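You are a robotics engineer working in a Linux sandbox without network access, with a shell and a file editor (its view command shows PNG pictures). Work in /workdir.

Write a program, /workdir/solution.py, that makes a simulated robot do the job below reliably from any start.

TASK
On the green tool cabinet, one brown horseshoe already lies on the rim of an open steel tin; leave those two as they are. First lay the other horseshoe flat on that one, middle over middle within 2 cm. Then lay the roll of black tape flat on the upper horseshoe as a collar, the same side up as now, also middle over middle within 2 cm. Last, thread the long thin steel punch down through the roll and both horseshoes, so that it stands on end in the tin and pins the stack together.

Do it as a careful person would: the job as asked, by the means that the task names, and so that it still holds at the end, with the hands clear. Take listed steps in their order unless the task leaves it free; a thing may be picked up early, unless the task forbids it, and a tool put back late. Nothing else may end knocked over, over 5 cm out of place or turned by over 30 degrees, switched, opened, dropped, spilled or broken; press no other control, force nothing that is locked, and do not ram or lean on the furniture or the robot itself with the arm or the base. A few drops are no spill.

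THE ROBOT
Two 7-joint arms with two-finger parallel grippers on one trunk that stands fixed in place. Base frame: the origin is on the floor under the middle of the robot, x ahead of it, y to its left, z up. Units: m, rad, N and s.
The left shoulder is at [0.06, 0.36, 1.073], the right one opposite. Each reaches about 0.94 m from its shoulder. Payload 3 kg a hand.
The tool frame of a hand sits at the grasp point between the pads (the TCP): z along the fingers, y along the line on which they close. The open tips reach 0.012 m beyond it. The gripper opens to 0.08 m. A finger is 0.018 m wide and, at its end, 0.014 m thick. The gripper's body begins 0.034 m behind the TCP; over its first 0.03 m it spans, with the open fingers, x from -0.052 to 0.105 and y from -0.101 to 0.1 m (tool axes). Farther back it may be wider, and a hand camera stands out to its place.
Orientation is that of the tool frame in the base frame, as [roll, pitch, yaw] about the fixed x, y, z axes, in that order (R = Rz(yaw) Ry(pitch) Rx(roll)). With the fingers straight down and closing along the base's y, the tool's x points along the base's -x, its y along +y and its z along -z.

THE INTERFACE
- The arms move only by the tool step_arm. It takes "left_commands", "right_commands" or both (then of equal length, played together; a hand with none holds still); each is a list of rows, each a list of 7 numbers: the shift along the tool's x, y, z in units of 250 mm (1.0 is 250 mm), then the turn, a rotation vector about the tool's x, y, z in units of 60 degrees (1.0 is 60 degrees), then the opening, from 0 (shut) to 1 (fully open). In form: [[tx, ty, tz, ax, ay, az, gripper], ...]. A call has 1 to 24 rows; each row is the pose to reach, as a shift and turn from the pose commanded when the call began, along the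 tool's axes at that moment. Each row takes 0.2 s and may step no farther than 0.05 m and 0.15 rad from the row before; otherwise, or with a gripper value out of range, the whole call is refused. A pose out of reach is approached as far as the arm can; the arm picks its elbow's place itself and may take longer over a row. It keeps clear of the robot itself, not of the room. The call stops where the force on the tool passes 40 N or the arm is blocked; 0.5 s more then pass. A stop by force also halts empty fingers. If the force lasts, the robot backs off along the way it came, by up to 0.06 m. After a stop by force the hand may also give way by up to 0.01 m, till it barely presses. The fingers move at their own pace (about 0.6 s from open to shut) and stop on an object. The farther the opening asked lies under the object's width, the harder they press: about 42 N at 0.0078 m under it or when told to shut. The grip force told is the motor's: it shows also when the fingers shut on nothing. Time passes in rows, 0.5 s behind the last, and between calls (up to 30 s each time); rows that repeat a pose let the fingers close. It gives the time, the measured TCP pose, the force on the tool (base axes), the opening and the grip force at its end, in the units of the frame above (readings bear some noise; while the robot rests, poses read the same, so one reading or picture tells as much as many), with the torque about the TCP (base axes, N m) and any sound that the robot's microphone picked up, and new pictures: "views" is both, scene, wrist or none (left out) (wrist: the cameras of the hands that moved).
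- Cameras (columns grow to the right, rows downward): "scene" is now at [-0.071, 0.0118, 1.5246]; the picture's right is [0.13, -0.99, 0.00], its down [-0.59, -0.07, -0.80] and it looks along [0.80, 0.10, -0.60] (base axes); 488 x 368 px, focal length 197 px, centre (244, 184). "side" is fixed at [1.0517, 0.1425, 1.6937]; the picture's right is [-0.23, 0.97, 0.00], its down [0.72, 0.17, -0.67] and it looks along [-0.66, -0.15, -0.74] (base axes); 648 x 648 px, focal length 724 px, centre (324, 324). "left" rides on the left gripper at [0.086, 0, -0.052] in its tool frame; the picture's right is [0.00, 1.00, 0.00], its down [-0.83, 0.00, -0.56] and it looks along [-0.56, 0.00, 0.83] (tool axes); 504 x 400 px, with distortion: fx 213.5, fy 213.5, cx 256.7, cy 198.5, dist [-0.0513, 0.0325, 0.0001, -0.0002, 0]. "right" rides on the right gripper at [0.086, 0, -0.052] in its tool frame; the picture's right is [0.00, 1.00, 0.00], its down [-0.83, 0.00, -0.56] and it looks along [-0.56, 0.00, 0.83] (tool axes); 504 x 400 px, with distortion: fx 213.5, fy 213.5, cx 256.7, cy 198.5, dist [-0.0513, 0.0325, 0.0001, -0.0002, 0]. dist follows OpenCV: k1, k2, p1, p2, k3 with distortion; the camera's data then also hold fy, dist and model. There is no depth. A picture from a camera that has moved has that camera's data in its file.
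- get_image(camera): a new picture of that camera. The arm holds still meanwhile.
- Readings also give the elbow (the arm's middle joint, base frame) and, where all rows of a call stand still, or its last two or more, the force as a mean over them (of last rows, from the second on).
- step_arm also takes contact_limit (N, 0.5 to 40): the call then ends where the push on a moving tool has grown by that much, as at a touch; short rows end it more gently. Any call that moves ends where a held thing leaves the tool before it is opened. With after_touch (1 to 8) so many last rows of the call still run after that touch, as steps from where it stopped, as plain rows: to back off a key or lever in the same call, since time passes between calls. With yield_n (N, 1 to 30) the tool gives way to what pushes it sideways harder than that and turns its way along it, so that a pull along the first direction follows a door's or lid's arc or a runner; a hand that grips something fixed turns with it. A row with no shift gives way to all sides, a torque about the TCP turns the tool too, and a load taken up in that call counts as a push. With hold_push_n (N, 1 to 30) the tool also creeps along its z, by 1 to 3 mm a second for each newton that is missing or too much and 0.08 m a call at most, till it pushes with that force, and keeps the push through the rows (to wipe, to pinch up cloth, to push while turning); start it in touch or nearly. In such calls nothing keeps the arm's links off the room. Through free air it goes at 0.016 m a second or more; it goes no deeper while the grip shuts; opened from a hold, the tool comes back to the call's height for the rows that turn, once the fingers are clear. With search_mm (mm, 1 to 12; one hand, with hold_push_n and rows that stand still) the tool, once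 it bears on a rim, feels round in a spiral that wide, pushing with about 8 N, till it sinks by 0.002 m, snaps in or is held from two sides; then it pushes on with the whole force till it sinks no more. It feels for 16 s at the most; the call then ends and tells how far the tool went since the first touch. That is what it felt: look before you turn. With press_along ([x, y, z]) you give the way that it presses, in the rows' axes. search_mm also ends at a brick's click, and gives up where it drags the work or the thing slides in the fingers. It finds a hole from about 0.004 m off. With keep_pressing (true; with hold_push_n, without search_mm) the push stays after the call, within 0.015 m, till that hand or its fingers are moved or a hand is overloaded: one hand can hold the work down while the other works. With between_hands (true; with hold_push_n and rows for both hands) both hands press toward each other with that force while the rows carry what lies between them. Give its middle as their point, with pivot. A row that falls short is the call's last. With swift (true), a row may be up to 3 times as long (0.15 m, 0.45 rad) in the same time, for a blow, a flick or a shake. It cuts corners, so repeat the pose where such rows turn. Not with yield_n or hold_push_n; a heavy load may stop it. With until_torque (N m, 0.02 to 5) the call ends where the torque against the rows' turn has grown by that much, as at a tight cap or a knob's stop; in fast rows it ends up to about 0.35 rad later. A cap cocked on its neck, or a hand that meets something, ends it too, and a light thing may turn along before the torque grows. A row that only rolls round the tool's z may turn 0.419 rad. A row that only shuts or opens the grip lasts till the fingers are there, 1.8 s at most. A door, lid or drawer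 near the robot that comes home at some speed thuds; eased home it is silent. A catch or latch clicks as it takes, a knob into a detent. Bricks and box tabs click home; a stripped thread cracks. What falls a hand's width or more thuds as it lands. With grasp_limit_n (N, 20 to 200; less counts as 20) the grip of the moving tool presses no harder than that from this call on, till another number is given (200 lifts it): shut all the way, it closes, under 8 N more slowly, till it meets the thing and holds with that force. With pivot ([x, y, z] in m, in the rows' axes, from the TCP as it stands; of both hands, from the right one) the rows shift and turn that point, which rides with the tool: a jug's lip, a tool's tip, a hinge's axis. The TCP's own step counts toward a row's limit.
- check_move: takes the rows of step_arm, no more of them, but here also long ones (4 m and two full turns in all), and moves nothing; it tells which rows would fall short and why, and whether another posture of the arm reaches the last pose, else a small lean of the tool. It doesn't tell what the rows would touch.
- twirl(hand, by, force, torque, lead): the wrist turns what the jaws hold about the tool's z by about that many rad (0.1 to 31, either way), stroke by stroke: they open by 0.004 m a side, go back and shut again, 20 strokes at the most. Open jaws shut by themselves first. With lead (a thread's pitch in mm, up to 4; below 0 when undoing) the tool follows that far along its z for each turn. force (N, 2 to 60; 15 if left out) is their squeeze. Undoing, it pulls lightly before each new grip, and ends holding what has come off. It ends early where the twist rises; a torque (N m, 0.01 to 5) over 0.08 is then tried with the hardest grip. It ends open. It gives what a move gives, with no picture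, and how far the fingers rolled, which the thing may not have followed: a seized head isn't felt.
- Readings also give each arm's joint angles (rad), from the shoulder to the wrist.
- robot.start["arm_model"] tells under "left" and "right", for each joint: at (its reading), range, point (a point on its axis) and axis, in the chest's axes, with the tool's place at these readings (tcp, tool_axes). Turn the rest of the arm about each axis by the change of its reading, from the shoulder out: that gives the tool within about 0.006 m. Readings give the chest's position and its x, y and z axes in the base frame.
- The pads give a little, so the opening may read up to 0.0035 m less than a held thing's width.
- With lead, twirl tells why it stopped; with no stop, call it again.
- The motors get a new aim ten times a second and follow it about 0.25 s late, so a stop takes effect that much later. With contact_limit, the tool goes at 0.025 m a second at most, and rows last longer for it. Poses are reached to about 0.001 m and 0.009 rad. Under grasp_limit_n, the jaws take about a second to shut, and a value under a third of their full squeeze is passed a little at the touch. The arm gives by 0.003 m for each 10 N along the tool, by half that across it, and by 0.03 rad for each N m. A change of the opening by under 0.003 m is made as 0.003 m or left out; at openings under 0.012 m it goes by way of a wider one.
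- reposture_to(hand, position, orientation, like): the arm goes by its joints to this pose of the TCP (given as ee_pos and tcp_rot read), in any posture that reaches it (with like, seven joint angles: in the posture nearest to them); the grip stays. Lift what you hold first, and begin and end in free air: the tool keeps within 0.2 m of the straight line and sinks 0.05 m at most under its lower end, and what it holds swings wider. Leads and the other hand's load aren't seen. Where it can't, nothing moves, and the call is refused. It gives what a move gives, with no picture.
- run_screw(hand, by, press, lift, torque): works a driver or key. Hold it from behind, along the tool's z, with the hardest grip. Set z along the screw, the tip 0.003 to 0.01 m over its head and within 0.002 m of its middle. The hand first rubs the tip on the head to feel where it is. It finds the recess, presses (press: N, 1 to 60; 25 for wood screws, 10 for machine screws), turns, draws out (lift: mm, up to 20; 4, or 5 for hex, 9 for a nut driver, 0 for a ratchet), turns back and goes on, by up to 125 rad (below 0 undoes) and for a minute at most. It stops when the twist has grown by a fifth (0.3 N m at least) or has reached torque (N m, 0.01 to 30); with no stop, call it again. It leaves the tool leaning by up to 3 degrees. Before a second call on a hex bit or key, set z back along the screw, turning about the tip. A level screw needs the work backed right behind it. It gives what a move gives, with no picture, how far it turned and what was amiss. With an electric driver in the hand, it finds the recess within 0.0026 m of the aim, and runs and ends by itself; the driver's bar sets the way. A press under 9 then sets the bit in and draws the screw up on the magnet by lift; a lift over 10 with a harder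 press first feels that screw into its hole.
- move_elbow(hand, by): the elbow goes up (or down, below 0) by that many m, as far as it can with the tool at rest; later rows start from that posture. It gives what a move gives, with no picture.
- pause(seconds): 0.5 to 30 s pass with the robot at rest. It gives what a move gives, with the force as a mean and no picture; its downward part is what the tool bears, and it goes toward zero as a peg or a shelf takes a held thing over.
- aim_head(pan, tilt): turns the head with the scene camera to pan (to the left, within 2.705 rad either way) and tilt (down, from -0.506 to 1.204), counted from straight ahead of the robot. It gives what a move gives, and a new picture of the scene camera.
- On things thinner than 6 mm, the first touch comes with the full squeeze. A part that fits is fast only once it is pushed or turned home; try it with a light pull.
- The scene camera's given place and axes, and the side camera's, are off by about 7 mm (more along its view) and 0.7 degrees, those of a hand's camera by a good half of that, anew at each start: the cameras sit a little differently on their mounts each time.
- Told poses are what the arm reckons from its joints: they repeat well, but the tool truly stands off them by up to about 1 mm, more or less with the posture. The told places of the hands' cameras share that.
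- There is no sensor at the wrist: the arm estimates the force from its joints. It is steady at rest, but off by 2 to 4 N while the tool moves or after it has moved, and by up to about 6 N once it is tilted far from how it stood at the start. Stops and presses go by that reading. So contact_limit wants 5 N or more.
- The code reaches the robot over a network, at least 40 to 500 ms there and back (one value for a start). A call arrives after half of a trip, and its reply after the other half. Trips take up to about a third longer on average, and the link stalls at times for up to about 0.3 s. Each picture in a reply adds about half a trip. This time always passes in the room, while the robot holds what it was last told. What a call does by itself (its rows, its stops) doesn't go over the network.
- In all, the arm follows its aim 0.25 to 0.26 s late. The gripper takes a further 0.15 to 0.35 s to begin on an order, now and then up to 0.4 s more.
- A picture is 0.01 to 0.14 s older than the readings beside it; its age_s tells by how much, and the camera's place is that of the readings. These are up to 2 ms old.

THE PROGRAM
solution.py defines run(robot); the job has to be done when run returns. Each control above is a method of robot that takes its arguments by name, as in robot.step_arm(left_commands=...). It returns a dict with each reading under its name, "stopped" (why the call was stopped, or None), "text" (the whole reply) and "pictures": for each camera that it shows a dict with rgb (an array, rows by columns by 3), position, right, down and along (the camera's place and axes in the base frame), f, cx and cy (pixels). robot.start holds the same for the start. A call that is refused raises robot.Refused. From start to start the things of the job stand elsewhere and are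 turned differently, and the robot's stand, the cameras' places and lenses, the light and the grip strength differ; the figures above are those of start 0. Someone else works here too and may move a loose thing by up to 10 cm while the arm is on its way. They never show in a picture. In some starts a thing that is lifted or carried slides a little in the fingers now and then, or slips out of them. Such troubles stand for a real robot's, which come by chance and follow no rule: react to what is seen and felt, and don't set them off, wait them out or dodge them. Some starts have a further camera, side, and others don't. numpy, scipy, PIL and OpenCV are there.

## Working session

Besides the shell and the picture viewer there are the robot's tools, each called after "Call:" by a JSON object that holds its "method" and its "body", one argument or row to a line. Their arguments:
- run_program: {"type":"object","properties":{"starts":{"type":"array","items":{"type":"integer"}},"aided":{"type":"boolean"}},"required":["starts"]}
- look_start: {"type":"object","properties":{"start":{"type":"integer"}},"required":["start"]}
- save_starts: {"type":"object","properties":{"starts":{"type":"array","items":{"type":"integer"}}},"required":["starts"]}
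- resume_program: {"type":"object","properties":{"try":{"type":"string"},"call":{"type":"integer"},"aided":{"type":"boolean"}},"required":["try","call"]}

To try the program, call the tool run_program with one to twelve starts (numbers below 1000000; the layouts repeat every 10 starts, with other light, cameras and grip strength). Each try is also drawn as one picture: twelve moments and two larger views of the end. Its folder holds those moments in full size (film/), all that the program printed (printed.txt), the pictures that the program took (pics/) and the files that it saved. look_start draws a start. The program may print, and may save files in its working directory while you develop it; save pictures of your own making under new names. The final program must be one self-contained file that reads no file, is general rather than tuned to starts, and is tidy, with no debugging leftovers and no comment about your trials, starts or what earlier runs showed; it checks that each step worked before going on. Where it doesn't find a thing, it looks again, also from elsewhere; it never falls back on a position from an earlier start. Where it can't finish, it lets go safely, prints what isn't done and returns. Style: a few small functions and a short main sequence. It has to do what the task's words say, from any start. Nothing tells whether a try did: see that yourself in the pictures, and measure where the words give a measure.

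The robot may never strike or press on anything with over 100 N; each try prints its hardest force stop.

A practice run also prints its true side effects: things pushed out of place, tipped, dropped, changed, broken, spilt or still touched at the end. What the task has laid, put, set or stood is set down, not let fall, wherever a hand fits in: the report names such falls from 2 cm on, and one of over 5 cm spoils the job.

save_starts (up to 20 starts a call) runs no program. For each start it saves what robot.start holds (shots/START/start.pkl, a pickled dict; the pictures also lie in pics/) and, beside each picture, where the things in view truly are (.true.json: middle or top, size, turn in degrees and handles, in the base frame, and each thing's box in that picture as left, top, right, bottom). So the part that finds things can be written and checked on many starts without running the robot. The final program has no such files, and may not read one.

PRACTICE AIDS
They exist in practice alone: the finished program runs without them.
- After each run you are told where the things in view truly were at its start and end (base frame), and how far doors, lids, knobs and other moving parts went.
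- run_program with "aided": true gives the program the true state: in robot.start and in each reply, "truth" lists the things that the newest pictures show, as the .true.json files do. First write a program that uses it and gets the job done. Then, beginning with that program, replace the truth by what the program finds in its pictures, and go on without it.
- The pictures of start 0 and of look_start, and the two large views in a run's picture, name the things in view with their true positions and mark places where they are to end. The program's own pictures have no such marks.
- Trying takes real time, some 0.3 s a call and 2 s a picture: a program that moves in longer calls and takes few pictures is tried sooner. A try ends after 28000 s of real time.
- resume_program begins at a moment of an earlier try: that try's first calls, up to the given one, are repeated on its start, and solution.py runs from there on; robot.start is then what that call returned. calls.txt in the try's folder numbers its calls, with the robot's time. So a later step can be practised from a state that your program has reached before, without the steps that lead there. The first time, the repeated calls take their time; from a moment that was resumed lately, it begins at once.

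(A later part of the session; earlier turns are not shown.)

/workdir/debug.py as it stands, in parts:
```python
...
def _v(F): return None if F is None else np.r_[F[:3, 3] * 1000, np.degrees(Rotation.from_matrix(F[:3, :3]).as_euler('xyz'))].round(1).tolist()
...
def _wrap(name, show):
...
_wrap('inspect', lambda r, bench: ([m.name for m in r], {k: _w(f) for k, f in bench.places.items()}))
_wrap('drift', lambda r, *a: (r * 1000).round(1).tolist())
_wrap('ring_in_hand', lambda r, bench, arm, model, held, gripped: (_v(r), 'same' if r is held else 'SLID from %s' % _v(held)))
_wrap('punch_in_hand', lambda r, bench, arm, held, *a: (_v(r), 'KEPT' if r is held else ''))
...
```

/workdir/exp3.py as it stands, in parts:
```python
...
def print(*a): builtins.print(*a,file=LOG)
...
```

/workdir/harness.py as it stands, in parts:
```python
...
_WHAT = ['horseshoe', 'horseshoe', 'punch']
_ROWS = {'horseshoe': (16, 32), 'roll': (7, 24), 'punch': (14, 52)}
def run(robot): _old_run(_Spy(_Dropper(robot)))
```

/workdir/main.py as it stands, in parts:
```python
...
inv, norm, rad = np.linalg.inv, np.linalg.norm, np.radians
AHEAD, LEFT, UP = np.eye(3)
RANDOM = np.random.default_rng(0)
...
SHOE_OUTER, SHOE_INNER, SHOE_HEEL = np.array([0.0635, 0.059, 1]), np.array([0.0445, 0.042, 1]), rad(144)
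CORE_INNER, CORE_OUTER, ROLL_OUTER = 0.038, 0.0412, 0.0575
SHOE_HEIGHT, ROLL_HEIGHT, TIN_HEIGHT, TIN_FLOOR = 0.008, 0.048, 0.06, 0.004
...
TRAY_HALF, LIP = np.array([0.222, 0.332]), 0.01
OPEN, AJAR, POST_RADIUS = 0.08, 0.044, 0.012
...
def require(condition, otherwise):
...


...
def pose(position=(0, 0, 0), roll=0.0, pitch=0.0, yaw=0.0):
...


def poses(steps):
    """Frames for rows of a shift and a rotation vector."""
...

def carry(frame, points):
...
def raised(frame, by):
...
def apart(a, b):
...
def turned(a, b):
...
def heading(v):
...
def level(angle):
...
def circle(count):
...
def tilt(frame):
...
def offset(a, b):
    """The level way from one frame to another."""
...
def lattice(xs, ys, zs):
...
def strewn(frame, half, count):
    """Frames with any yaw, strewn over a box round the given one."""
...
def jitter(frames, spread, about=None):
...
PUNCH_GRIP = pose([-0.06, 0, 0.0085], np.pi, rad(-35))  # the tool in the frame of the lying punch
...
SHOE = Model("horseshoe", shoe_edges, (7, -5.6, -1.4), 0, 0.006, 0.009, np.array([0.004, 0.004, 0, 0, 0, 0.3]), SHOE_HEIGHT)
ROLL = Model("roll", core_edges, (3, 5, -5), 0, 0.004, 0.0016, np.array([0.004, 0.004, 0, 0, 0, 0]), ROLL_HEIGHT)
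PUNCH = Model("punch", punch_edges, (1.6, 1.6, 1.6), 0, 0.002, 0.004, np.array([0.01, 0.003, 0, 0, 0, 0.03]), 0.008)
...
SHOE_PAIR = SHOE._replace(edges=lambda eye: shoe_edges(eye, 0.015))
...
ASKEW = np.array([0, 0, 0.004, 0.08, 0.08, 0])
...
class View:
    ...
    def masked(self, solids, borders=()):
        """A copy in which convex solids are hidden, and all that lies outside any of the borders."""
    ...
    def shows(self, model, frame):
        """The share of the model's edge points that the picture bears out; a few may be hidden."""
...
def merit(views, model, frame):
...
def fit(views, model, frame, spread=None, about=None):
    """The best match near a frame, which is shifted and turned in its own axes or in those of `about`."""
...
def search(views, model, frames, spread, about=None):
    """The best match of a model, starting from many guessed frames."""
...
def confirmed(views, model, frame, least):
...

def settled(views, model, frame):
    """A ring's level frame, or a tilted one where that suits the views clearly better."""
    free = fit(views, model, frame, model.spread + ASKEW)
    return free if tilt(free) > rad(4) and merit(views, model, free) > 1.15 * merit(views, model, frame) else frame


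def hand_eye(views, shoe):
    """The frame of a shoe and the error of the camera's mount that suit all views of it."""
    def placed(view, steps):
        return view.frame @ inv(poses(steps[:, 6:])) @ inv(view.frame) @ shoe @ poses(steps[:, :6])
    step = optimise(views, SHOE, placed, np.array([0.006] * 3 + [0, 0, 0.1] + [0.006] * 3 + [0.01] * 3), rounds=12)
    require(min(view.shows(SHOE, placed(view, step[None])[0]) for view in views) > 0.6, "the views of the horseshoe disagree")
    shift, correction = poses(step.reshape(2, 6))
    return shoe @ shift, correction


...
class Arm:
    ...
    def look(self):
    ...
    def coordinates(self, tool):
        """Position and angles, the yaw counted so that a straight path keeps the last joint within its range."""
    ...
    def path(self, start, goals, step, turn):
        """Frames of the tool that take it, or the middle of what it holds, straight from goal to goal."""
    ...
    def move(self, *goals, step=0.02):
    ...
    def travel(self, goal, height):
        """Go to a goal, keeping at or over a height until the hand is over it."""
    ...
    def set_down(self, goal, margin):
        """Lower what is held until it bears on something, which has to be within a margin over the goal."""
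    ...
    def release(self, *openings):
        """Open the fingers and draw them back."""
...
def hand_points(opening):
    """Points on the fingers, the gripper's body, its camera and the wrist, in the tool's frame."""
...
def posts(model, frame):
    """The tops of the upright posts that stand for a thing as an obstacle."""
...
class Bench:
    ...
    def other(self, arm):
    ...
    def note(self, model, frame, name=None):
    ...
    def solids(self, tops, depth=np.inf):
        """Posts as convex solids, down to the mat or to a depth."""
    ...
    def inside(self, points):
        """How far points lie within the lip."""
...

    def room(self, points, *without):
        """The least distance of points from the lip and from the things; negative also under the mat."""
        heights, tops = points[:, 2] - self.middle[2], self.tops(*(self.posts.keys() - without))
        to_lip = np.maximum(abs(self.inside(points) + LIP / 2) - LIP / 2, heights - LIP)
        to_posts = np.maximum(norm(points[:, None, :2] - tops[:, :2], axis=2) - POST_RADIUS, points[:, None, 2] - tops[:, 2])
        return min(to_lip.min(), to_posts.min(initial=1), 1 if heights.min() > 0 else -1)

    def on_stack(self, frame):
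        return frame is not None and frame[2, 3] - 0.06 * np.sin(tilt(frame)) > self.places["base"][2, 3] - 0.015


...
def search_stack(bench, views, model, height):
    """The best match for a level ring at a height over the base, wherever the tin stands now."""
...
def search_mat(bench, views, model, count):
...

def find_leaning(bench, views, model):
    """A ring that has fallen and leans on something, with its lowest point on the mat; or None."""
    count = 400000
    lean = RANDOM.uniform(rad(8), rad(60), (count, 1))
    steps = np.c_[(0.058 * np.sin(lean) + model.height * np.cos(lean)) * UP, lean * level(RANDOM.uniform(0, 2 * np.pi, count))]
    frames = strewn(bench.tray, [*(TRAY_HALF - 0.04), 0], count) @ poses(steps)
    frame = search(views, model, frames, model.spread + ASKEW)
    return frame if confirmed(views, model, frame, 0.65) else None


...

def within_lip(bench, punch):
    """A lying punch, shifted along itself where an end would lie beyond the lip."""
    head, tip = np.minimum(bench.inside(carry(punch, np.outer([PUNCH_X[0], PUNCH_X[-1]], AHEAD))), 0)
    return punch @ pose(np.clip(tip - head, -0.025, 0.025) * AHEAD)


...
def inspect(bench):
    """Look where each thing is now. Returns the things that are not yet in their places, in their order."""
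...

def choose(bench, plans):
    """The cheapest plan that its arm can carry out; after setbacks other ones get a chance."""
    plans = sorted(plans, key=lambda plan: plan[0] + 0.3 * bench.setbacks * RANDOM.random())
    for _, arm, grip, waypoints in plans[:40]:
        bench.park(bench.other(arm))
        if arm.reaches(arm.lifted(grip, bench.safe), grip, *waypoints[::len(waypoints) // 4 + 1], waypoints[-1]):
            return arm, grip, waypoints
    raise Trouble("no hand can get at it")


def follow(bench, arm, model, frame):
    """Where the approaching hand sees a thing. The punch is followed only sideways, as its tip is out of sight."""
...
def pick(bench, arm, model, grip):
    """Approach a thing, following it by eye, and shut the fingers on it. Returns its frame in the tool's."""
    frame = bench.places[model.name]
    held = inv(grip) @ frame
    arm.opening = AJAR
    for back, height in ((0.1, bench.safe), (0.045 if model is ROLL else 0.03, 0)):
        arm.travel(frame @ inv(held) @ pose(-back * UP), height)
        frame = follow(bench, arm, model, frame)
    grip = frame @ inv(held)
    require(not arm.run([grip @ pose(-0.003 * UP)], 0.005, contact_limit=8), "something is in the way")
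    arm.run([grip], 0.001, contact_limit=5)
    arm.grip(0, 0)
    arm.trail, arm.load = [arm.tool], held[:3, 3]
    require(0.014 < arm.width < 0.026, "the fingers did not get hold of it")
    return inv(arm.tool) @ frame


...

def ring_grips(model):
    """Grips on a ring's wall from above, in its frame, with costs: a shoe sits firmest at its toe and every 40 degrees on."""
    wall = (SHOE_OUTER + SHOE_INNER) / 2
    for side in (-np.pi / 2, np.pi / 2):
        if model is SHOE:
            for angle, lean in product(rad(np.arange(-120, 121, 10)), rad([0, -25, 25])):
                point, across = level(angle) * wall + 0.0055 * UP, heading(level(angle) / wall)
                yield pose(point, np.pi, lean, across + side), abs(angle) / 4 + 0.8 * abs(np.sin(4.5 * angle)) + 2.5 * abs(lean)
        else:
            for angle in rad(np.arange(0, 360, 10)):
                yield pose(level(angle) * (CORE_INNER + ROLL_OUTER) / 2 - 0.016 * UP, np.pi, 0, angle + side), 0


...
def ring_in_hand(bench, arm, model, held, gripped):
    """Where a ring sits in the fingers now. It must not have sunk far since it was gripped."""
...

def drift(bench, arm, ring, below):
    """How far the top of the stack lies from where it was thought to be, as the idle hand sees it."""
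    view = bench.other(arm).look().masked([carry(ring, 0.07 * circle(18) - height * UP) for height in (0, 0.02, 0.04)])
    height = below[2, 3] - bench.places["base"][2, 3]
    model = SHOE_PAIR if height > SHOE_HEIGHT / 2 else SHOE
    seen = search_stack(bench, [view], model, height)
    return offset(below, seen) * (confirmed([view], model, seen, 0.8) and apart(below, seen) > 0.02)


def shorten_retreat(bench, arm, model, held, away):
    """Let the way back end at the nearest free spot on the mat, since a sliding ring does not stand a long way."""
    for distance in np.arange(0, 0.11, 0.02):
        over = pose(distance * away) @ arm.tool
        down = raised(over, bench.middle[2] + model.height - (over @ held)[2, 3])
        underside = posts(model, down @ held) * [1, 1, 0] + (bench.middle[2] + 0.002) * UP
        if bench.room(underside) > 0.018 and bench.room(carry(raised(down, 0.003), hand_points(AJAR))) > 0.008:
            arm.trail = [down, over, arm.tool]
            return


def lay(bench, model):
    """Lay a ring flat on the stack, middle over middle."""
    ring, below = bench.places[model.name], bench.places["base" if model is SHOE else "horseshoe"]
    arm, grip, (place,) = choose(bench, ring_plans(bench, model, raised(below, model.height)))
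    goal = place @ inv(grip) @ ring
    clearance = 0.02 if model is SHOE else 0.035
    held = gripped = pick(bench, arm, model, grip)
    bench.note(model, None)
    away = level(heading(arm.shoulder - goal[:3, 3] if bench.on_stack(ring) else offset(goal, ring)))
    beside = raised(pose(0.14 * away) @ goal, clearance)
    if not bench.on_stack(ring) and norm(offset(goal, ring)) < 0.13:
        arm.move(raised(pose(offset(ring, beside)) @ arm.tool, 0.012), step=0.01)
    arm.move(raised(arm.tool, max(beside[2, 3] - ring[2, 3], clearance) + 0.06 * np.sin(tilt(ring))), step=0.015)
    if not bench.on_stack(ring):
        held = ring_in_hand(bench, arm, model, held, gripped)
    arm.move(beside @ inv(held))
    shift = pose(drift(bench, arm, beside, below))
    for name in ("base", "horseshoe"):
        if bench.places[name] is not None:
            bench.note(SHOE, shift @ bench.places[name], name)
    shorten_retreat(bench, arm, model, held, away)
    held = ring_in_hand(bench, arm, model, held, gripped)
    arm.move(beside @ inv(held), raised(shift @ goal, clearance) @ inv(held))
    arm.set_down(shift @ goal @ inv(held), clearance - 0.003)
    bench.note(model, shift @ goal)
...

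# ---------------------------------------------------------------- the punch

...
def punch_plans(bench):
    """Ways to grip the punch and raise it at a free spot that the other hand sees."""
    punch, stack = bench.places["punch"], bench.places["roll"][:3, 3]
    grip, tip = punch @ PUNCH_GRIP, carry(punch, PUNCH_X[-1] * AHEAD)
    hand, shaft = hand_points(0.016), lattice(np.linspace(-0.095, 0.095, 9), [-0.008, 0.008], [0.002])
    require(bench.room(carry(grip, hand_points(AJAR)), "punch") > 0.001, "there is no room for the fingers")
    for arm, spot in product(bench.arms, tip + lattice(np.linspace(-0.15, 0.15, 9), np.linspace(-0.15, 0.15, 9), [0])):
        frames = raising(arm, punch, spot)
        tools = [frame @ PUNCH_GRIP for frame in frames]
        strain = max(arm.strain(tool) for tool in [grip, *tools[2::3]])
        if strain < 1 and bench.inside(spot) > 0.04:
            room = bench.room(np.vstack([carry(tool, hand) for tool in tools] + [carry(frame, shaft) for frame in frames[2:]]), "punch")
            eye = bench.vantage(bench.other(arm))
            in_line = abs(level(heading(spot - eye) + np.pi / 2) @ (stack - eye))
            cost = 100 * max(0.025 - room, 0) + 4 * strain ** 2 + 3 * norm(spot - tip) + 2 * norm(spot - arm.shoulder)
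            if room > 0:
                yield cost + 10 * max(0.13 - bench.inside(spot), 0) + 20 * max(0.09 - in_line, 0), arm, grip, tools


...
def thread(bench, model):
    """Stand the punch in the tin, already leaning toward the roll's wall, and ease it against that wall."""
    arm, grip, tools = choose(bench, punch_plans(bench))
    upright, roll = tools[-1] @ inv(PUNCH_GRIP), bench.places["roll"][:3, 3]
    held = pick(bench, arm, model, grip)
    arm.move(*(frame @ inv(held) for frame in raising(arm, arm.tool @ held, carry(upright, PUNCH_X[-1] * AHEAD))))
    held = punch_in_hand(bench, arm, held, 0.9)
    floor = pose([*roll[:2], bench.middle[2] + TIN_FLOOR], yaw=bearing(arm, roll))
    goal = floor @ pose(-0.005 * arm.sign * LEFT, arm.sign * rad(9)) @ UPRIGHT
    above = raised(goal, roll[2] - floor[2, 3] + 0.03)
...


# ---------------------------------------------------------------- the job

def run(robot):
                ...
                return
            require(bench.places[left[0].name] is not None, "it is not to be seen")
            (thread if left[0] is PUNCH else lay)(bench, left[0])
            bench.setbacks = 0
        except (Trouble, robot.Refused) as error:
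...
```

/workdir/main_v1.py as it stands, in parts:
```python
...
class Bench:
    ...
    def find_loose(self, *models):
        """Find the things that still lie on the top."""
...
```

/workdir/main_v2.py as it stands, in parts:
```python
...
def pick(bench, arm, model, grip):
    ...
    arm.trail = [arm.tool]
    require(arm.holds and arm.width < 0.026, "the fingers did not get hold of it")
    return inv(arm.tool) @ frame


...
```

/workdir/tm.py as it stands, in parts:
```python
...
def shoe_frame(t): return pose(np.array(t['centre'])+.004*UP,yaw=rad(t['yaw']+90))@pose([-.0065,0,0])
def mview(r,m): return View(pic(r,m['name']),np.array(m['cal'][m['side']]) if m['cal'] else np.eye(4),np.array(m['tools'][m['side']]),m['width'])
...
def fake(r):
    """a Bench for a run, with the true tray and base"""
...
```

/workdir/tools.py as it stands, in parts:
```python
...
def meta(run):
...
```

View /workdir/pics/sheet.png

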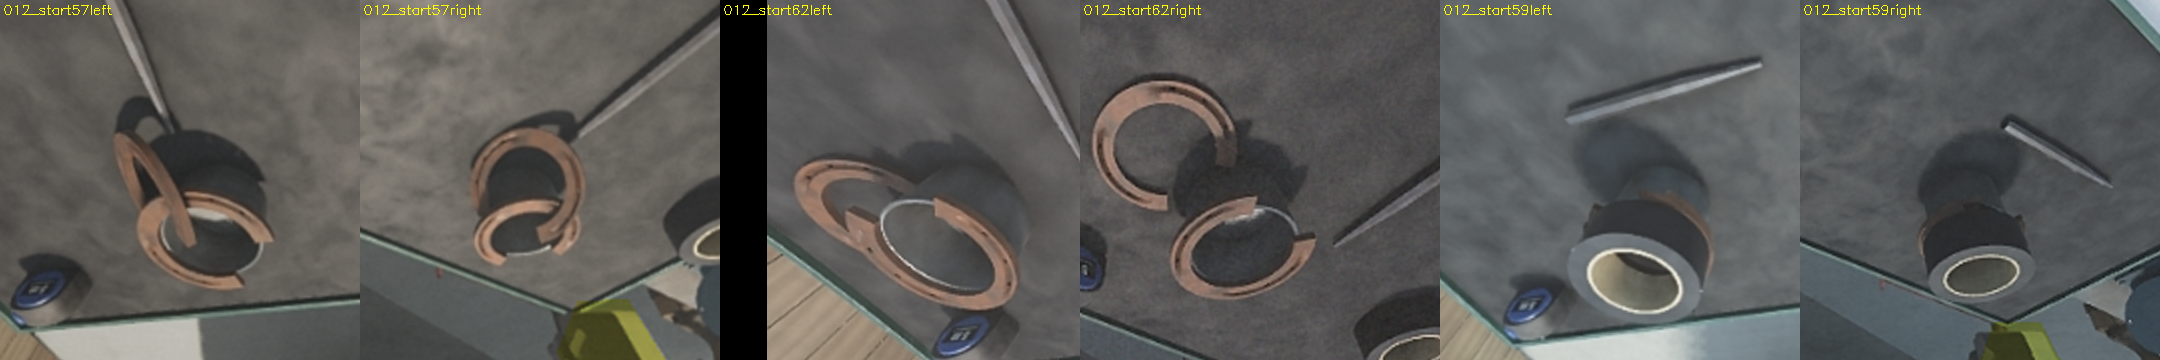

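```bash
cd /workdir && grep -m6 -A0 "confirmed ('horseshoe'.*\], \[[0-9.]*, [0-9.]*\]" runs/012_start57/log.txt | tail -2 | cut -c1-120; cat > t27.py <<'E'
from tm import *
# sinking of the shoe between the first and the second look, by the same fit in both
out=[]
for r in sorted(glob.glob('runs/009*')+glob.glob('runs/01[012]*')):
    M=[m for m in meta(r) if 'ring_in_hand' in m['tag']]
    res=[]
    for m in M:
        tool=np.array(m['tools'][m['side']])
        T=[t for t in m['truth'] if t['name']=='horseshoe' and norm(np.array(t['centre'])-tool[:3,3])<.065 and t['centre'][2]>1.036]
        if not T: res.append(None); continue
        t=T[0]; F=shoe_frame(t); z=carry(inv(tool),t['centre'])[2]
        if not res or res[-1] is None or res[-1][4] or m['n']-res[-1][3]>6:
            H=inv(tool)@F; H[2,3]=.0055; first=True
        else: H=res[-1][2]; first=False
        v=mview(r,m); model=SHOE._replace(shade=.7,coarse=.003); spread=np.array([0.005, 0.0015, 0.0036, 0.07, 0.2, 0.05])
        seen=search([v],model,jitter(np.tile(tool@H,(20000,1,1)),spread,tool),spread/5,tool); h=inv(tool)@seen
        res.append((z*1000,inv(h)[2,3]*1000,h,m['n'],not first,t['tilt'],float(v.shows(model,seen))))
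        if not first:
            a,b=res[-2:]; out.append((round(b[0]-a[0],1),round(b[1]-a[1],1),round((b[2][2,3]-a[2][2,3])*1000,1),a[5],b[5],round(a[1],1),round(a[6],2),round(b[6],2),r[5:]))
print('true dz, est dz at TCP, est dz at middle, tilts, first est, shows')
for o in sorted(out): print(*o)
E
python t27.py
```

```text
   * confirmed ('horseshoe', 'yes', [699, 67, 977, 7, -143], [0.43, 0.93], 0.302) cpu 0.0
   * confirmed ('horseshoe', 'yes', [735, 95, 1028, 0, -130], [0.91, 0.88], 0.547) cpu 0.0
true dz, est dz at TCP, est dz at middle, tilts, first est, shows
-1.2 -1.0 -2.4 0 0 7.0 0.98 0.88 010_start35
-1.1 -0.4 -0.5 1 1 6.8 0.93 0.95 010_start42
-1.1 14.3 4.4 33 6 -14.1 0.74 0.79 011_start56
-0.9 6.6 -0.5 0 0 4.5 1.0 0.8 012_start63
-0.8 -1.0 -0.9 0 0 5.4 0.98 0.98 011_start47
-0.7 0.7 -2.7 9 1 7.4 0.84 0.94 009_start21
-0.6 0.3 0.0 0 1 4.5 0.95 0.98 012_start59
-0.5 0.5 0.4 0 0 6.0 0.98 0.9 009_start28
-0.3 2.9 -2.4 0 0 5.5 1.0 0.85 010_start43
-0.2 0.3 -0.4 0 0 5.5 0.88 0.93 010_start38
-0.2 0.3 0.4 0 1 7.2 0.9 0.92 011_start51
-0.1 0.3 0.3 1 0 6.0 0.97 0.99 009_start29
-0.1 1.3 1.0 23 1 7.1 0.92 0.97 012_start60
-0.1 4.3 8.9 8 0 7.3 0.98 0.64 009_start30
-0.0 0.5 0.2 41 1 6.8 1.0 1.0 012_start61
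0.1 -0.5 0.9 1 0 6.9 1.0 0.96 010_start40
0.1 0.1 0.4 0 1 6.8 0.98 0.95 009_start32
0.1 0.2 -0.1 0 0 7.6 0.99 1.0 010_start44
0.1 0.6 0.0 1 1 6.7 0.9 1.0 009_start34
0.1 0.6 0.5 1 0 5.7 1.0 1.0 012_start57
0.1 0.7 0.5 0 0 6.7 1.0 0.94 011_start50
0.2 0.4 0.3 0 0 6.2 0.98 0.98 012_start58
0.2 1.6 -1.7 1 0 6.3 1.0 0.86 010_start45
0.3 0.6 0.4 7 1 6.0 0.95 0.97 011_start55
0.3 1.0 0.1 1 1 6.6 0.94 1.0 010_start39
0.3 2.6 -1.7 0 0 7.2 0.98 0.87 009_start23
0.4 0.4 0.6 0 1 6.9 0.98 1.0 012_start65
0.4 2.2 -2.5 1 0 6.7 0.97 0.89 012_start61
0.5 -1.0 -0.7 0 1 7.4 1.0 1.0 011_start52
0.5 0.9 0.3 2 1 7.7 0.99 0.99 012_start74
0.5 2.2 2.0 1 1 5.6 0.98 0.95 010_start36
0.6 -0.5 -0.6 0 1 4.6 0.95 1.0 011_start49
0.6 1.2 1.0 0 0 5.1 0.97 0.98 011_start48
0.9 -0.5 -0.5 0 0 6.3 0.97 1.0 010_start37
1.4 -0.5 0.1 1 2 7.4 1.0 0.98 010_start46
1.6 0.4 1.3 0 4 6.9 0.93 0.93 011_start54
2.3 2.9 1.5 10 20 7.5 0.96 0.94 010_start44
2.6 0.6 1.8 1 3 5.5 0.92 1.0 011_start56
2.6 2.1 2.8 1 1 6.3 1.0 0.93 011_start53
3.1 0.4 2.5 2 6 8.0 1.0 0.99 012_start74
3.1 2.2 4.0 1 5 8.1 0.97 0.95 012_start64
3.7 3.3 2.6 3 14 9.6 0.97 0.96 010_start44
3.8 2.4 4.1 0 2 6.3 0.87 0.88 012_start62
4.2 2.3 3.9 0 1 7.3 0.85 0.92 009_start25
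5.7 6.0 7.2 0 3 6.3 1.0 0.94 010_start45
5.9 6.4 6.8 4 2 5.7 0.93 0.94 010_start41
6.1 3.2 5.2 0 4 8.0 0.98 0.98 010_start42
6.8 5.1 6.4 0 3 5.6 0.95 0.95 012_start65
7.1 3.0 6.2 0 3 6.9 0.9 0.97 011_start54
```

```bash
cd /workdir && cat > t28.py <<'E'
from tm import *
import pickle
def bench_for(r):
    b=fake(r); A=[]
    for side in('left','right'):
        a=Arm.__new__(Arm); a.side=side; a.sign=1 if side=='left' else -1; a.shoulder=np.array([.06,.36*a.sign,1.073]); A.append(a)
    b.arms=A; return b
if __name__=='__main__':
  for r in ('runs/012_start59','runs/012_start63'):
    b=bench_for(r); base=b.places['base']; b.note(SHOE,raised(base,.008)); b.note(ROLL,raised(base,.056)); print(r,base[:3,3],b.middle)
    for dx,dy in ((-.15,0),(-.12,.15),(-.12,-.15),(0,.2)):
        s=''
        for yaw in range(0,360,30):
            F=pose(b.middle+[dx,dy,.008],yaw=rad(yaw)); b.note(PUNCH,F)
            if b.inside(posts(PUNCH,F)).min()<.005 or b.room(posts(PUNCH,F)*[1,1,0]+[0,0,.962],'punch')<0: s+='   . '; continue
            try: P=list(punch_plans(b)); s+=('%4.1f'%min(p[0] for p in P)+min(P,key=lambda p:p[0])[1].side[0]) if P else ' --- '
            except Trouble: s+=' room'
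        print(dx,dy,s)
E
python t28.py
```

```text
runs/012_start59 [0.6615 0.08   1.028 ] [0.63 0.08 0.96]
-0.15 0    .    .  1.6l 2.1l room   .    .    .  room 3.9r 1.6r   . 
-0.12 0.15  1.1l 1.1l 1.4l room room room room 1.6l 1.4l 2.1l ---  2.9r
-0.12 -0.15  1.3r 1.6l 1.5l 3.4l 1.8r 1.7r room room room room 1.4r 1.2r
0 0.2  2.0l 2.3l room room room room 3.6l 1.8l 1.1l 1.8l 5.3l --- 
runs/012_start63 [0.7401 0.0128 1.028 ] [0.68 0.03 0.96]
-0.15 0    .    .  1.4l 1.7l 5.0l   .    .    .  4.6l 2.6r 1.4r   . 
-0.12 0.15  1.3l 1.2l 1.3l 1.4l room room 1.9l 1.5l 1.4l 2.7l ---  2.1r
-0.12 -0.15  1.3r 1.7l 2.9l 3.5r 1.7r 1.8r room room room 2.4r 1.3r 1.2r
0 0.2  1.6l 1.7l 3.4l room room ---  ---  4.6l 1.3l 2.3l ---  --- 
```

```bash
cd /workdir && cp main.py main_v3.py && python - <<'E'
s=open('main.py').read()
def sub(a,b):
    global s
    assert s.count(a)==1,(s.count(a),a)
    s=s.replace(a,b)
def between(a,b,new):
    global s
    i=s.index(a); j=s.index(b,i); s=s[:i]+new+s[j:]
between('    def room(self','    def on_stack','''    def gaps(self, points, *without):
        """The distances of points from the lip and from the things; negative also under the mat."""
        heights, tops = points[:, 2] - self.middle[2], self.tops(*(self.posts.keys() - without))
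        to_lip = np.maximum(abs(self.inside(points) + LIP / 2) - LIP / 2, heights - LIP)
        to_posts = np.maximum(norm(points[:, None, :2] - tops[:, :2], axis=2) - POST_RADIUS, points[:, None, 2] - tops[:, 2])
        return np.where(heights > 0, np.minimum(to_lip, to_posts.min(1, initial=1)), -1)

    def room(self, tool, *without):
        """The room round a hand whose fingers are ajar."""
        return self.gaps(carry(tool, hand_points(AJAR)), *without).min()

    def footprint(self, model, frame):
        return posts(model, frame) * [1, 1, 0] + (self.middle[2] + 0.002) * UP

''')
between('def find_leaning','def within_lip','''def find_loose(bench, views, model):
    """A ring that lies on the mat, or has fallen and leans on something with its lowest point on the mat; or None."""
    count = 400000
    lean = RANDOM.uniform(rad(8), rad(60), (count, 1))
    steps = np.c_[(0.058 * np.sin(lean) + model.height * np.cos(lean)) * UP, lean * level(RANDOM.uniform(0, 2 * np.pi, count))]
    leaning = search(views, model, strewn(bench.tray, [*(TRAY_HALF - 0.04), 0], count) @ poses(steps), model.spread + ASKEW)
    frame = settled(views, model, search_mat(bench, views, model, 50000), leaning)
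    return frame if confirmed(views, model, frame, 0.68) else None


def find_roll(bench):
    views = bench.views
    guesses = search_stack(bench, views, ROLL, SHOE_HEIGHT + ROLL_HEIGHT), search_mat(bench, views, ROLL, 50000)
    frame = settled(views, ROLL, max(guesses, key=lambda guess: merit(views, ROLL, guess)))
    if merit(views, ROLL, frame) > 0.27:
        return frame
    return find_loose(bench, [view.masked(bench.solids(bench.tops("base"))) for view in views], ROLL)


def find_shoe(bench):
    """The other shoe, on the mat or on the base; or None. Where the base lies bare, it is followed, too."""
    views = [view.masked(bench.solids(bench.tops("roll"))) for view in bench.views]
    single, pair = search_stack(bench, views, SHOE, 0), search_stack(bench, views, SHOE_PAIR, SHOE_HEIGHT)
    expected = bench.on_stack(bench.places["horseshoe"])
    stacked = merit(views, SHOE_PAIR, pair) > (0.7 if expected else 1) * merit(views, SHOE, single)
    top = bench.solids(posts(SHOE, pair if stacked else single), 2 * SHOE_HEIGHT)
    shoe = find_loose(bench, [view.masked(top) for view in views], SHOE)
    if shoe is None:
        return pair if stacked and confirmed(views, SHOE_PAIR, pair, 0.5) else None
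    if confirmed(views, SHOE, single, 0.7) and apart(single, bench.places["base"]) > 0.005:
        bench.note(SHOE, single, "base")
    return shoe


''')
between('def settled','def hand_eye','''def settled(views, model, frame, *rivals):
    """A ring's level frame, or a tilted one where that suits the views clearly better."""
    free = max([fit(views, model, frame, model.spread + ASKEW), *rivals], key=lambda rival: merit(views, model, rival))
    return free if tilt(free) > rad(4) and merit(views, model, free) > 1.15 * merit(views, model, frame) else frame


''')
sub('''    for back, height in ((0.1, bench.safe), (0.045 if model is ROLL else 0.03, 0)):
        arm.travel(frame @ inv(held) @ pose(-back * UP), height)
        frame = follow(bench, arm, model, frame)
''','''    arm.travel(raised(grip, 0.1), bench.safe)
    frame = follow(bench, arm, model, frame)
    arm.move(frame @ inv(held) @ pose((-0.045 if model is ROLL else -0.03) * UP), step=0.03)
    frame = follow(bench, arm, model, frame)
''')
sub("require(0.014 < arm.width < 0.026,","require(arm.holds and arm.width < 0.026,")
sub('''def choose(bench, plans):''','''def grip_sites(model):
    """Where a thing can be gripped: a point, the run of its wall and a cost. A shoe sits firmest every 40 degrees from its toe."""
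    if model is PUNCH:
        return [(x * AHEAD + 0.0055 * UP, 0, 10 * abs(x)) for x in np.linspace(-0.06, 0.06, 7)]
    if model is ROLL:
        return [(level(angle) * (CORE_INNER + ROLL_OUTER) / 2 - 0.016 * UP, angle + np.pi / 2, 0) for angle in rad(np.arange(0, 360, 10))]
    wall = (SHOE_OUTER + SHOE_INNER) / 2
    return [(level(angle) * wall + 0.0055 * UP, heading(level(angle) / wall) + np.pi / 2, abs(angle) / 4 + 0.8 * abs(np.sin(4.5 * angle)))
            for angle in rad(np.arange(-120, 121, 10))]


def carrying_plans(bench, model, goals):
    """Ways to grip a thing from above and lay it at one of the goals: cost, arm, grip and the tool's frame at the goal."""
    for (point, run, cost), side, lean, arm in product(grip_sites(model), (0, np.pi), rad([0, -28, 28]), bench.arms):
        local = pose(point + 0.006 * abs(lean) * UP, np.pi, lean, run + side)
        grip = bench.places[model.name] @ local
        room, strain = bench.room(grip, model.name), arm.strain(raised(grip, 0.06))
        if room > 0.001 and strain < 1:
            yaw = arm.coordinates(grip)[5]
            options = [(extra + 4 * arm.strain(raised(goal @ local, 0.04)) ** 2 + 0.6 * abs(arm.coordinates(goal @ local)[5] - yaw),
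                        goal @ local) for goal, extra in goals]
            extra, place = min(options, key=lambda option: option[0])
            room = min(room, bench.room(place, model.name, "base", "horseshoe"))
            extra += 3 * abs(lean) + 4 * strain ** 2 + 100 * max(0.015 - room, 0) + 2 * norm(grip[:3, 3] - arm.shoulder)
            yield cost + extra, arm, grip, [place]


def choose(bench, plans):''')
between('def ring_grips','def drift','''def ring_in_hand(bench, arm, model, held):
    """Where a ring sits in the fingers now, as their camera sees it."""
    views, tool = [arm.look().masked(bench.solids(bench.tops("base")))], arm.tool
    model = model._replace(shade=0.7 if model is SHOE else 0, coarse=model.coarse / 2)
    spread = np.array([0.005, 0.0015, 0.0025 + model.height / 7, 0.07, 0.2, 0.05])
    near = fit(views, model, tool @ held, spread / 6, tool)
    far = search(views, model, jitter(np.tile(tool @ held, (20000, 1, 1)), spread, tool), spread / 5, tool)
    seen = far if merit(views, model, far) > 1.08 * merit(views, model, near) else near
    return inv(tool) @ seen if confirmed(views, model, seen, 0.5) else held


def still_held(bench, arm, model, held, gripped):
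    """Where a ring sits in the fingers now. It must not have sunk far since it was gripped."""
    held = ring_in_hand(bench, arm, model, held)
    require(held[2, 3] - gripped[2, 3] < 0.3 * model.height * (1 + bench.setbacks // 3), "it is sliding out of the fingers")
    return held


''')
between('def shorten_retreat','# ---------------------------------------------------------------- the punch','''def shorten_retreat(bench, arm, model, held, away):
    """Let the way back end at the nearest free spot on the mat, since a sliding ring does not stand a long way."""
    for distance in np.arange(0.02, 0.11, 0.02):
        over = pose(distance * away) @ arm.tool
        down = raised(over, bench.middle[2] + model.height - (over @ held)[2, 3])
        if bench.gaps(bench.footprint(model, down @ held)).min() > 0.018 and bench.room(raised(down, 0.005)) > 0.008:
            arm.trail = [down, over, arm.tool]
            return


def lay(bench, model):
    """Lay a ring flat on the stack, middle over middle. Beside the stack, the hand makes sure of its hold."""
    ring, below = bench.places[model.name], bench.places["base" if model is SHOE else "horseshoe"]
    turns = rad(np.arange(-110, 111, 10) if model is SHOE else np.arange(-180, 180, 15))
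    goals = [(raised(below, model.height) @ pose(yaw=turn), 0.1 * turn ** 2 * (model is SHOE)) for turn in turns]
    arm, grip, (place,) = choose(bench, carrying_plans(bench, model, goals))
    goal, clearance = place @ inv(grip) @ ring, 0.02 if model is SHOE else 0.035
    away = level(heading(arm.shoulder - goal[:3, 3] if bench.on_stack(ring) else offset(goal, ring)))
    beside = raised(pose(0.14 * away) @ goal, clearance)
    held = gripped = ring_in_hand(bench, arm, model, pick(bench, arm, model, grip))
    bench.note(model, None)
    arm.move(raised(arm.tool, max(beside[2, 3] - ring[2, 3], clearance) + 0.06 * np.sin(tilt(ring))), step=0.015)
    if not bench.on_stack(ring):
        held = still_held(bench, arm, model, held, gripped)
    arm.move(beside @ inv(held))
    goal = drift(bench, arm, beside, below) @ goal
    shorten_retreat(bench, arm, model, held, away)
    held = still_held(bench, arm, model, held, gripped)
    arm.move(beside @ inv(held), raised(goal, clearance) @ inv(held))
    arm.set_down(goal @ inv(held), clearance - 0.003)
    bench.note(model, goal)
    arm.release(0.04, 0.04)


''')
between('def drift','def shorten_retreat','''def drift(bench, arm, ring, below):
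    """The shift of the stack, in case the idle hand sees it clearly elsewhere than it was."""
    view = bench.other(arm).look().masked([carry(ring, 0.07 * circle(18) - height * UP) for height in (0, 0.02, 0.04)])
    height = below[2, 3] - bench.places["base"][2, 3]
    model = SHOE_PAIR if height > SHOE_HEIGHT / 2 else SHOE
    seen = search_stack(bench, [view], model, height)
    shift = pose(offset(below, seen) * (confirmed([view], model, seen, 0.8) and apart(below, seen) > 0.02))
    for name in ("base", "horseshoe"):
        if bench.places[name] is not None:
            bench.note(SHOE, shift @ bench.places[name], name)
    return shift


''')
sub('''    require(bench.room(carry(grip, hand_points(AJAR)), "punch") > 0.001, "there is no room for the fingers")
''','''    if bench.room(grip, "punch") < 0.001:
        return
''')
sub('''room = bench.room(np.vstack([carry(tool, hand) for tool in tools] + [carry(frame, shaft) for frame in frames[2:]]), "punch")
''','''swept = np.vstack([carry(tool, hand) for tool in tools] + [carry(frame, shaft) for frame in frames[2:]])
            room = bench.gaps(swept, "punch").min()
''')
sub('''    held = pick(bench, arm, model, grip)
    arm.move(*(frame @ inv(held) for frame in raising''','''    held = pick(bench, arm, model, grip)
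    require(arm.width > 0.014, "the fingers hold its thin end")
    arm.move(*(frame @ inv(held) for frame in raising''')
sub('''# ---------------------------------------------------------------- the job
''','''# ---------------------------------------------------------------- a thing that has come to lie awkwardly

def cramped(bench, model):
    frame = bench.places[model.name]
    if model is PUNCH:
        return not any(punch_plans(bench))
    return not bench.on_stack(frame) and (tilt(frame) > rad(4) or norm(offset(bench.places["base"], frame)) < 0.135)


def awkwardness(bench, model, spot):
    """How ill a spot on the mat suits a thing: the way to it should be free and short, and a hand should get at it there."""
    frame = bench.places[model.name]
    way = np.vstack(np.linspace(bench.footprint(model, frame), bench.footprint(model, spot), 5)[1:])
    crowding = np.maximum(0.035 - bench.gaps(way, model.name), 0).reshape(4, -1).mean(1) @ [1, 1, 1, 3]
    if model is PUNCH:
        room, strain = bench.room(spot @ PUNCH_GRIP, model.name), min(arm.strain(spot @ PUNCH_GRIP) for arm in bench.arms)
    else:
        room, strain = norm(offset(bench.places["base"], spot)) - 0.14, 0
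    reach = min(norm(spot[:3, 3] - arm.shoulder) for arm in bench.arms)
    return 100 * (crowding + max(0.03 - room, 0)) + 4 * strain ** 2 + 2 * reach + 3 * apart(frame, spot) + 0.3 * turned(frame, spot)


def draw_clear(bench, model):
    """Draw a thing low over the mat to a free spot, and lay it down there."""
    frame = bench.places[model.name]
    flat = pose([*frame[:2, 3], bench.middle[2] + model.height], yaw=heading(frame[:3, 0]))
    steps, turns = np.linspace(-0.12, 0.12, 9), rad([0, -30, 30, -60, 60] if model is PUNCH else [0])
    spots = [pose(step) @ flat @ pose(yaw=turn) for step, turn in product(lattice(steps, steps, [0]), turns)]
    spot = min((spot for spot in spots if bench.inside(posts(model, spot)).min() > 0.015),
               key=lambda spot: awkwardness(bench, model, spot) + 0.3 * bench.setbacks * RANDOM.random(), default=flat)
    arm, grip, _ = choose(bench, carrying_plans(bench, model, [(spot, 0)]))
    held = pick(bench, arm, model, grip)
    arm.move(raised(arm.tool, 0.004), raised(spot @ inv(flat) @ arm.tool, 0.006), raised(spot, 0.012) @ inv(held), step=0.01)
    arm.trail = [spot @ inv(held)]
    arm.set_down(spot @ inv(held), 0.02)
    arm.release(AJAR, AJAR)


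# ---------------------------------------------------------------- the job
''')
sub('''            require(bench.places[left[0].name] is not None, "it is not to be seen")
            (thread if left[0] is PUNCH else lay)(bench, left[0])
''','''            model = left[0]
            require(bench.places[model.name] is not None, "it is not to be seen")
            step = draw_clear if cramped(bench, model) else thread if model is PUNCH else lay
            step(bench, model)
''')
open('main.py','w').write(s)
d=open('debug.py').read()
d=d.replace("_wrap('drift', lambda r, *a: (r * 1000).round(1).tolist())","_wrap('drift', lambda r, *a: (r[:3, 3] * 1000).round(1).tolist())")
d=d.replace("_wrap('ring_in_hand', lambda r, bench, arm, model, held, gripped: (_v(r), 'same' if r is held else 'SLID from %s' % _v(held)))","_wrap('ring_in_hand', lambda r, bench, arm, model, held: (model.name, _v(r), 'dz %.1f' % (1000 * (r[2, 3] - held[2, 3]))))")
open('debug.py','w').write(d)
E
cat > t29.py <<'E'
from t28 import *
import time
def at_survey(r,k=-1):
    b=bench_for(r); S=[m for m in meta(r) if 'survey' in m['tag']][-2:]; b.views=[mview(r,m) for m in S]; return b,S
for r in ('runs/012_start57','runs/012_start62','runs/012_start59','runs/012_start63'):
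    b,S=at_survey(r)
    if r[-2:] in('59','63'): b.note(SHOE,raised(b.places['base'],.008))
    t=time.time(); left=inspect(b); model=left[0]; print(r,[m.name for m in left],vec(b.places[model.name]),'tilt',np.degrees(tilt(b.places[model.name])).round(),'cramped',cramped(b,model),round(time.time()-t,1))
    def fake_choose(bench,plans):
        P=sorted(plans,key=lambda p:p[0]); print(len(P),[(round(float(p[0]),1),p[1].side,vec(p[2]).round().tolist(),vec(p[3][0]).round().tolist()) for p in P[:2]]); raise Trouble
    main.choose=fake_choose; t=time.time()
    try: draw_clear(b,model)
    except Trouble: print('cpu',round(time.time()-t,1))
E
python t29.py
```

```text
runs/012_start57 ['horseshoe', 'roll', 'punch'] [ 694.4   52.9 1006.   -39.1   22.2 -165.5] tilt 44.0 cramped True 8.6
28 [(2.9, 'right', [643.0, 62.0, 1013.0, 171.0, 43.0, -113.0], [526.0, -46.0, 974.0, -180.0, 0.0, -117.0]), (3.1, 'left', [643.0, 62.0, 1013.0, -171.0, -43.0, 67.0], [526.0, -46.0, 974.0, 180.0, 0.0, 63.0])]
cpu 0.3
runs/012_start62 ['horseshoe', 'roll', 'punch'] [ 613.6 -134.2  968.     0.     0.  -102.8] tilt 0.0 cramped True 8.8
6 [(5.7, 'right', [568.0, -159.0, 976.0, 180.0, -28.0, 115.0], [448.0, -189.0, 976.0, 180.0, -28.0, 115.0]), (6.4, 'left', [567.0, -114.0, 976.0, 180.0, -28.0, 68.0], [447.0, -144.0, 976.0, 180.0, -28.0, 68.0])]
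cpu 0.2
runs/012_start59 ['punch'] [542.  126.5 968.    0.    0.   93.9] tilt 0.0 cramped True 2.8
4 [(3.9, 'left', [538.0, 186.0, 974.0, 180.0, 0.0, 94.0], [538.0, 96.0, 974.0, 180.0, 0.0, 94.0]), (5.0, 'right', [538.0, 186.0, 974.0, -180.0, 0.0, -86.0], [538.0, 96.0, 974.0, -180.0, 0.0, -86.0])]
cpu 0.3
runs/012_start63 ['punch'] [613.4 104.4 968.    0.    0.  -59.7] tilt 0.0 cramped False 3.3
23 [(1.9, 'left', [613.0, 104.0, 974.0, 180.0, 0.0, 120.0], [583.0, 134.0, 974.0, 180.0, 0.0, 60.0]), (2.0, 'left', [603.0, 122.0, 974.0, 180.0, 0.0, 120.0], [593.0, 152.0, 974.0, 180.0, 0.0, 60.0])]
cpu 0.5
```

```bash
cd /workdir && python - <<'E'
s=open('main.py').read()
def sub(a,b):
    global s
    assert s.count(a)==1,(s.count(a),a)
    s=s.replace(a,b)
def between(a,b,new):
    global s
    i=s.index(a); j=s.index(b,i); s=s[:i]+new+s[j:]
sub('''bench.room(place, model.name, "base", "horseshoe"))''','''bench.room(raised(place, 0.014), model.name))''')
between('def draw_clear','# ---------------------------------------------------------------- the job','''def clearing_plans(bench, model, flat):
    """Ways to draw a thing to one of the better spots near it, with room for the hand all the way."""
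    steps, turns = np.linspace(-0.12, 0.12, 9), rad([0, -30, 30, -60, 60] if model is PUNCH else [0])
    spots = [pose(step) @ flat @ pose(yaw=turn) for step, turn in product(lattice(steps, steps, [0]), turns)]
    goals = [(spot, awkwardness(bench, model, spot)) for spot in spots if bench.inside(posts(model, spot)).min() > 0.015]
    for goal in sorted(goals, key=lambda goal: goal[1])[:20]:
        for cost, arm, grip, places in carrying_plans(bench, model, [goal]):
            if all(bench.room(tool, model.name) > 0.001 for tool in arm.path(grip, places, 0.03, 0.5)):
                yield cost, arm, grip, places


def draw_clear(bench, model):
    """Draw a thing low over the mat to a free spot, and lay it down there."""
    frame = bench.places[model.name]
    flat = pose([*frame[:2, 3], bench.middle[2] + model.height], yaw=heading(frame[:3, 0]))
    arm, grip, (place,) = choose(bench, clearing_plans(bench, model, flat))
    spot = place @ inv(grip) @ frame
    held = pick(bench, arm, model, grip)
    arm.move(raised(arm.tool, 0.004), raised(spot @ inv(flat) @ arm.tool, 0.006), raised(spot, 0.012) @ inv(held), step=0.01)
    arm.trail = [spot @ inv(held)]
    arm.set_down(spot @ inv(held), 0.02)
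    arm.release(AJAR, AJAR)


''')
open('main.py','w').write(s)
E
sed -i 's/A.append(a)/a.opening=OPEN; a.load=np.zeros(3); A.append(a)/' t28.py; python t29.py; sed -i "s/^_WHAT = .*/_WHAT = ['horseshoe', 'horseshoe', 'punch']/; s/'horseshoe': (16, 32)/'horseshoe': (12, 18)/" harness.py; cat main.py debug.py > solution.py
```

```text
runs/012_start57 ['horseshoe', 'roll', 'punch'] [ 694.4   52.9 1006.   -39.1   22.2 -165.5] tilt 44.0 cramped True 8.2
274 [(6.1, 'right', [643.0, 62.0, 1013.0, 171.0, 43.0, -113.0], [526.0, -46.0, 974.0, -180.0, 0.0, -117.0]), (6.2, 'right', [643.0, 62.0, 1013.0, 171.0, 43.0, -113.0], [556.0, -46.0, 974.0, -180.0, 0.0, -117.0])]
cpu 6.2
runs/012_start62 ['horseshoe', 'roll', 'punch'] [ 613.7 -134.2  968.     0.     0.  -102.8] tilt 0.0 cramped True 8.6
59 [(7.9, 'right', [568.0, -159.0, 976.0, 180.0, -28.0, 115.0], [448.0, -189.0, 976.0, 180.0, -28.0, 115.0]), (8.9, 'left', [567.0, -114.0, 976.0, 180.0, -28.0, 68.0], [447.0, -144.0, 976.0, 180.0, -28.0, 68.0])]
cpu 4.3
runs/012_start59 ['punch'] [542.  126.5 968.    0.    0.   93.9] tilt 0.0 cramped True 3.4
35 [(4.3, 'left', [538.0, 186.0, 974.0, 180.0, 0.0, 94.0], [478.0, 156.0, 974.0, 180.0, 0.0, 94.0]), (4.3, 'left', [538.0, 186.0, 974.0, 180.0, 0.0, 94.0], [478.0, 306.0, 974.0, 180.0, 0.0, 94.0])]
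cpu 1.8
runs/012_start63 ['punch'] [613.4 104.4 968.    0.    0.  -59.7] tilt 0.0 cramped False 3.5
408 [(3.5, 'left', [613.0, 104.0, 974.0, 180.0, 0.0, 120.0], [583.0, 134.0, 974.0, 180.0, 0.0, 60.0]), (3.5, 'left', [613.0, 104.0, 974.0, 180.0, 0.0, 120.0], [583.0, 164.0, 974.0, 180.0, 0.0, 60.0])]
cpu 3.7
```

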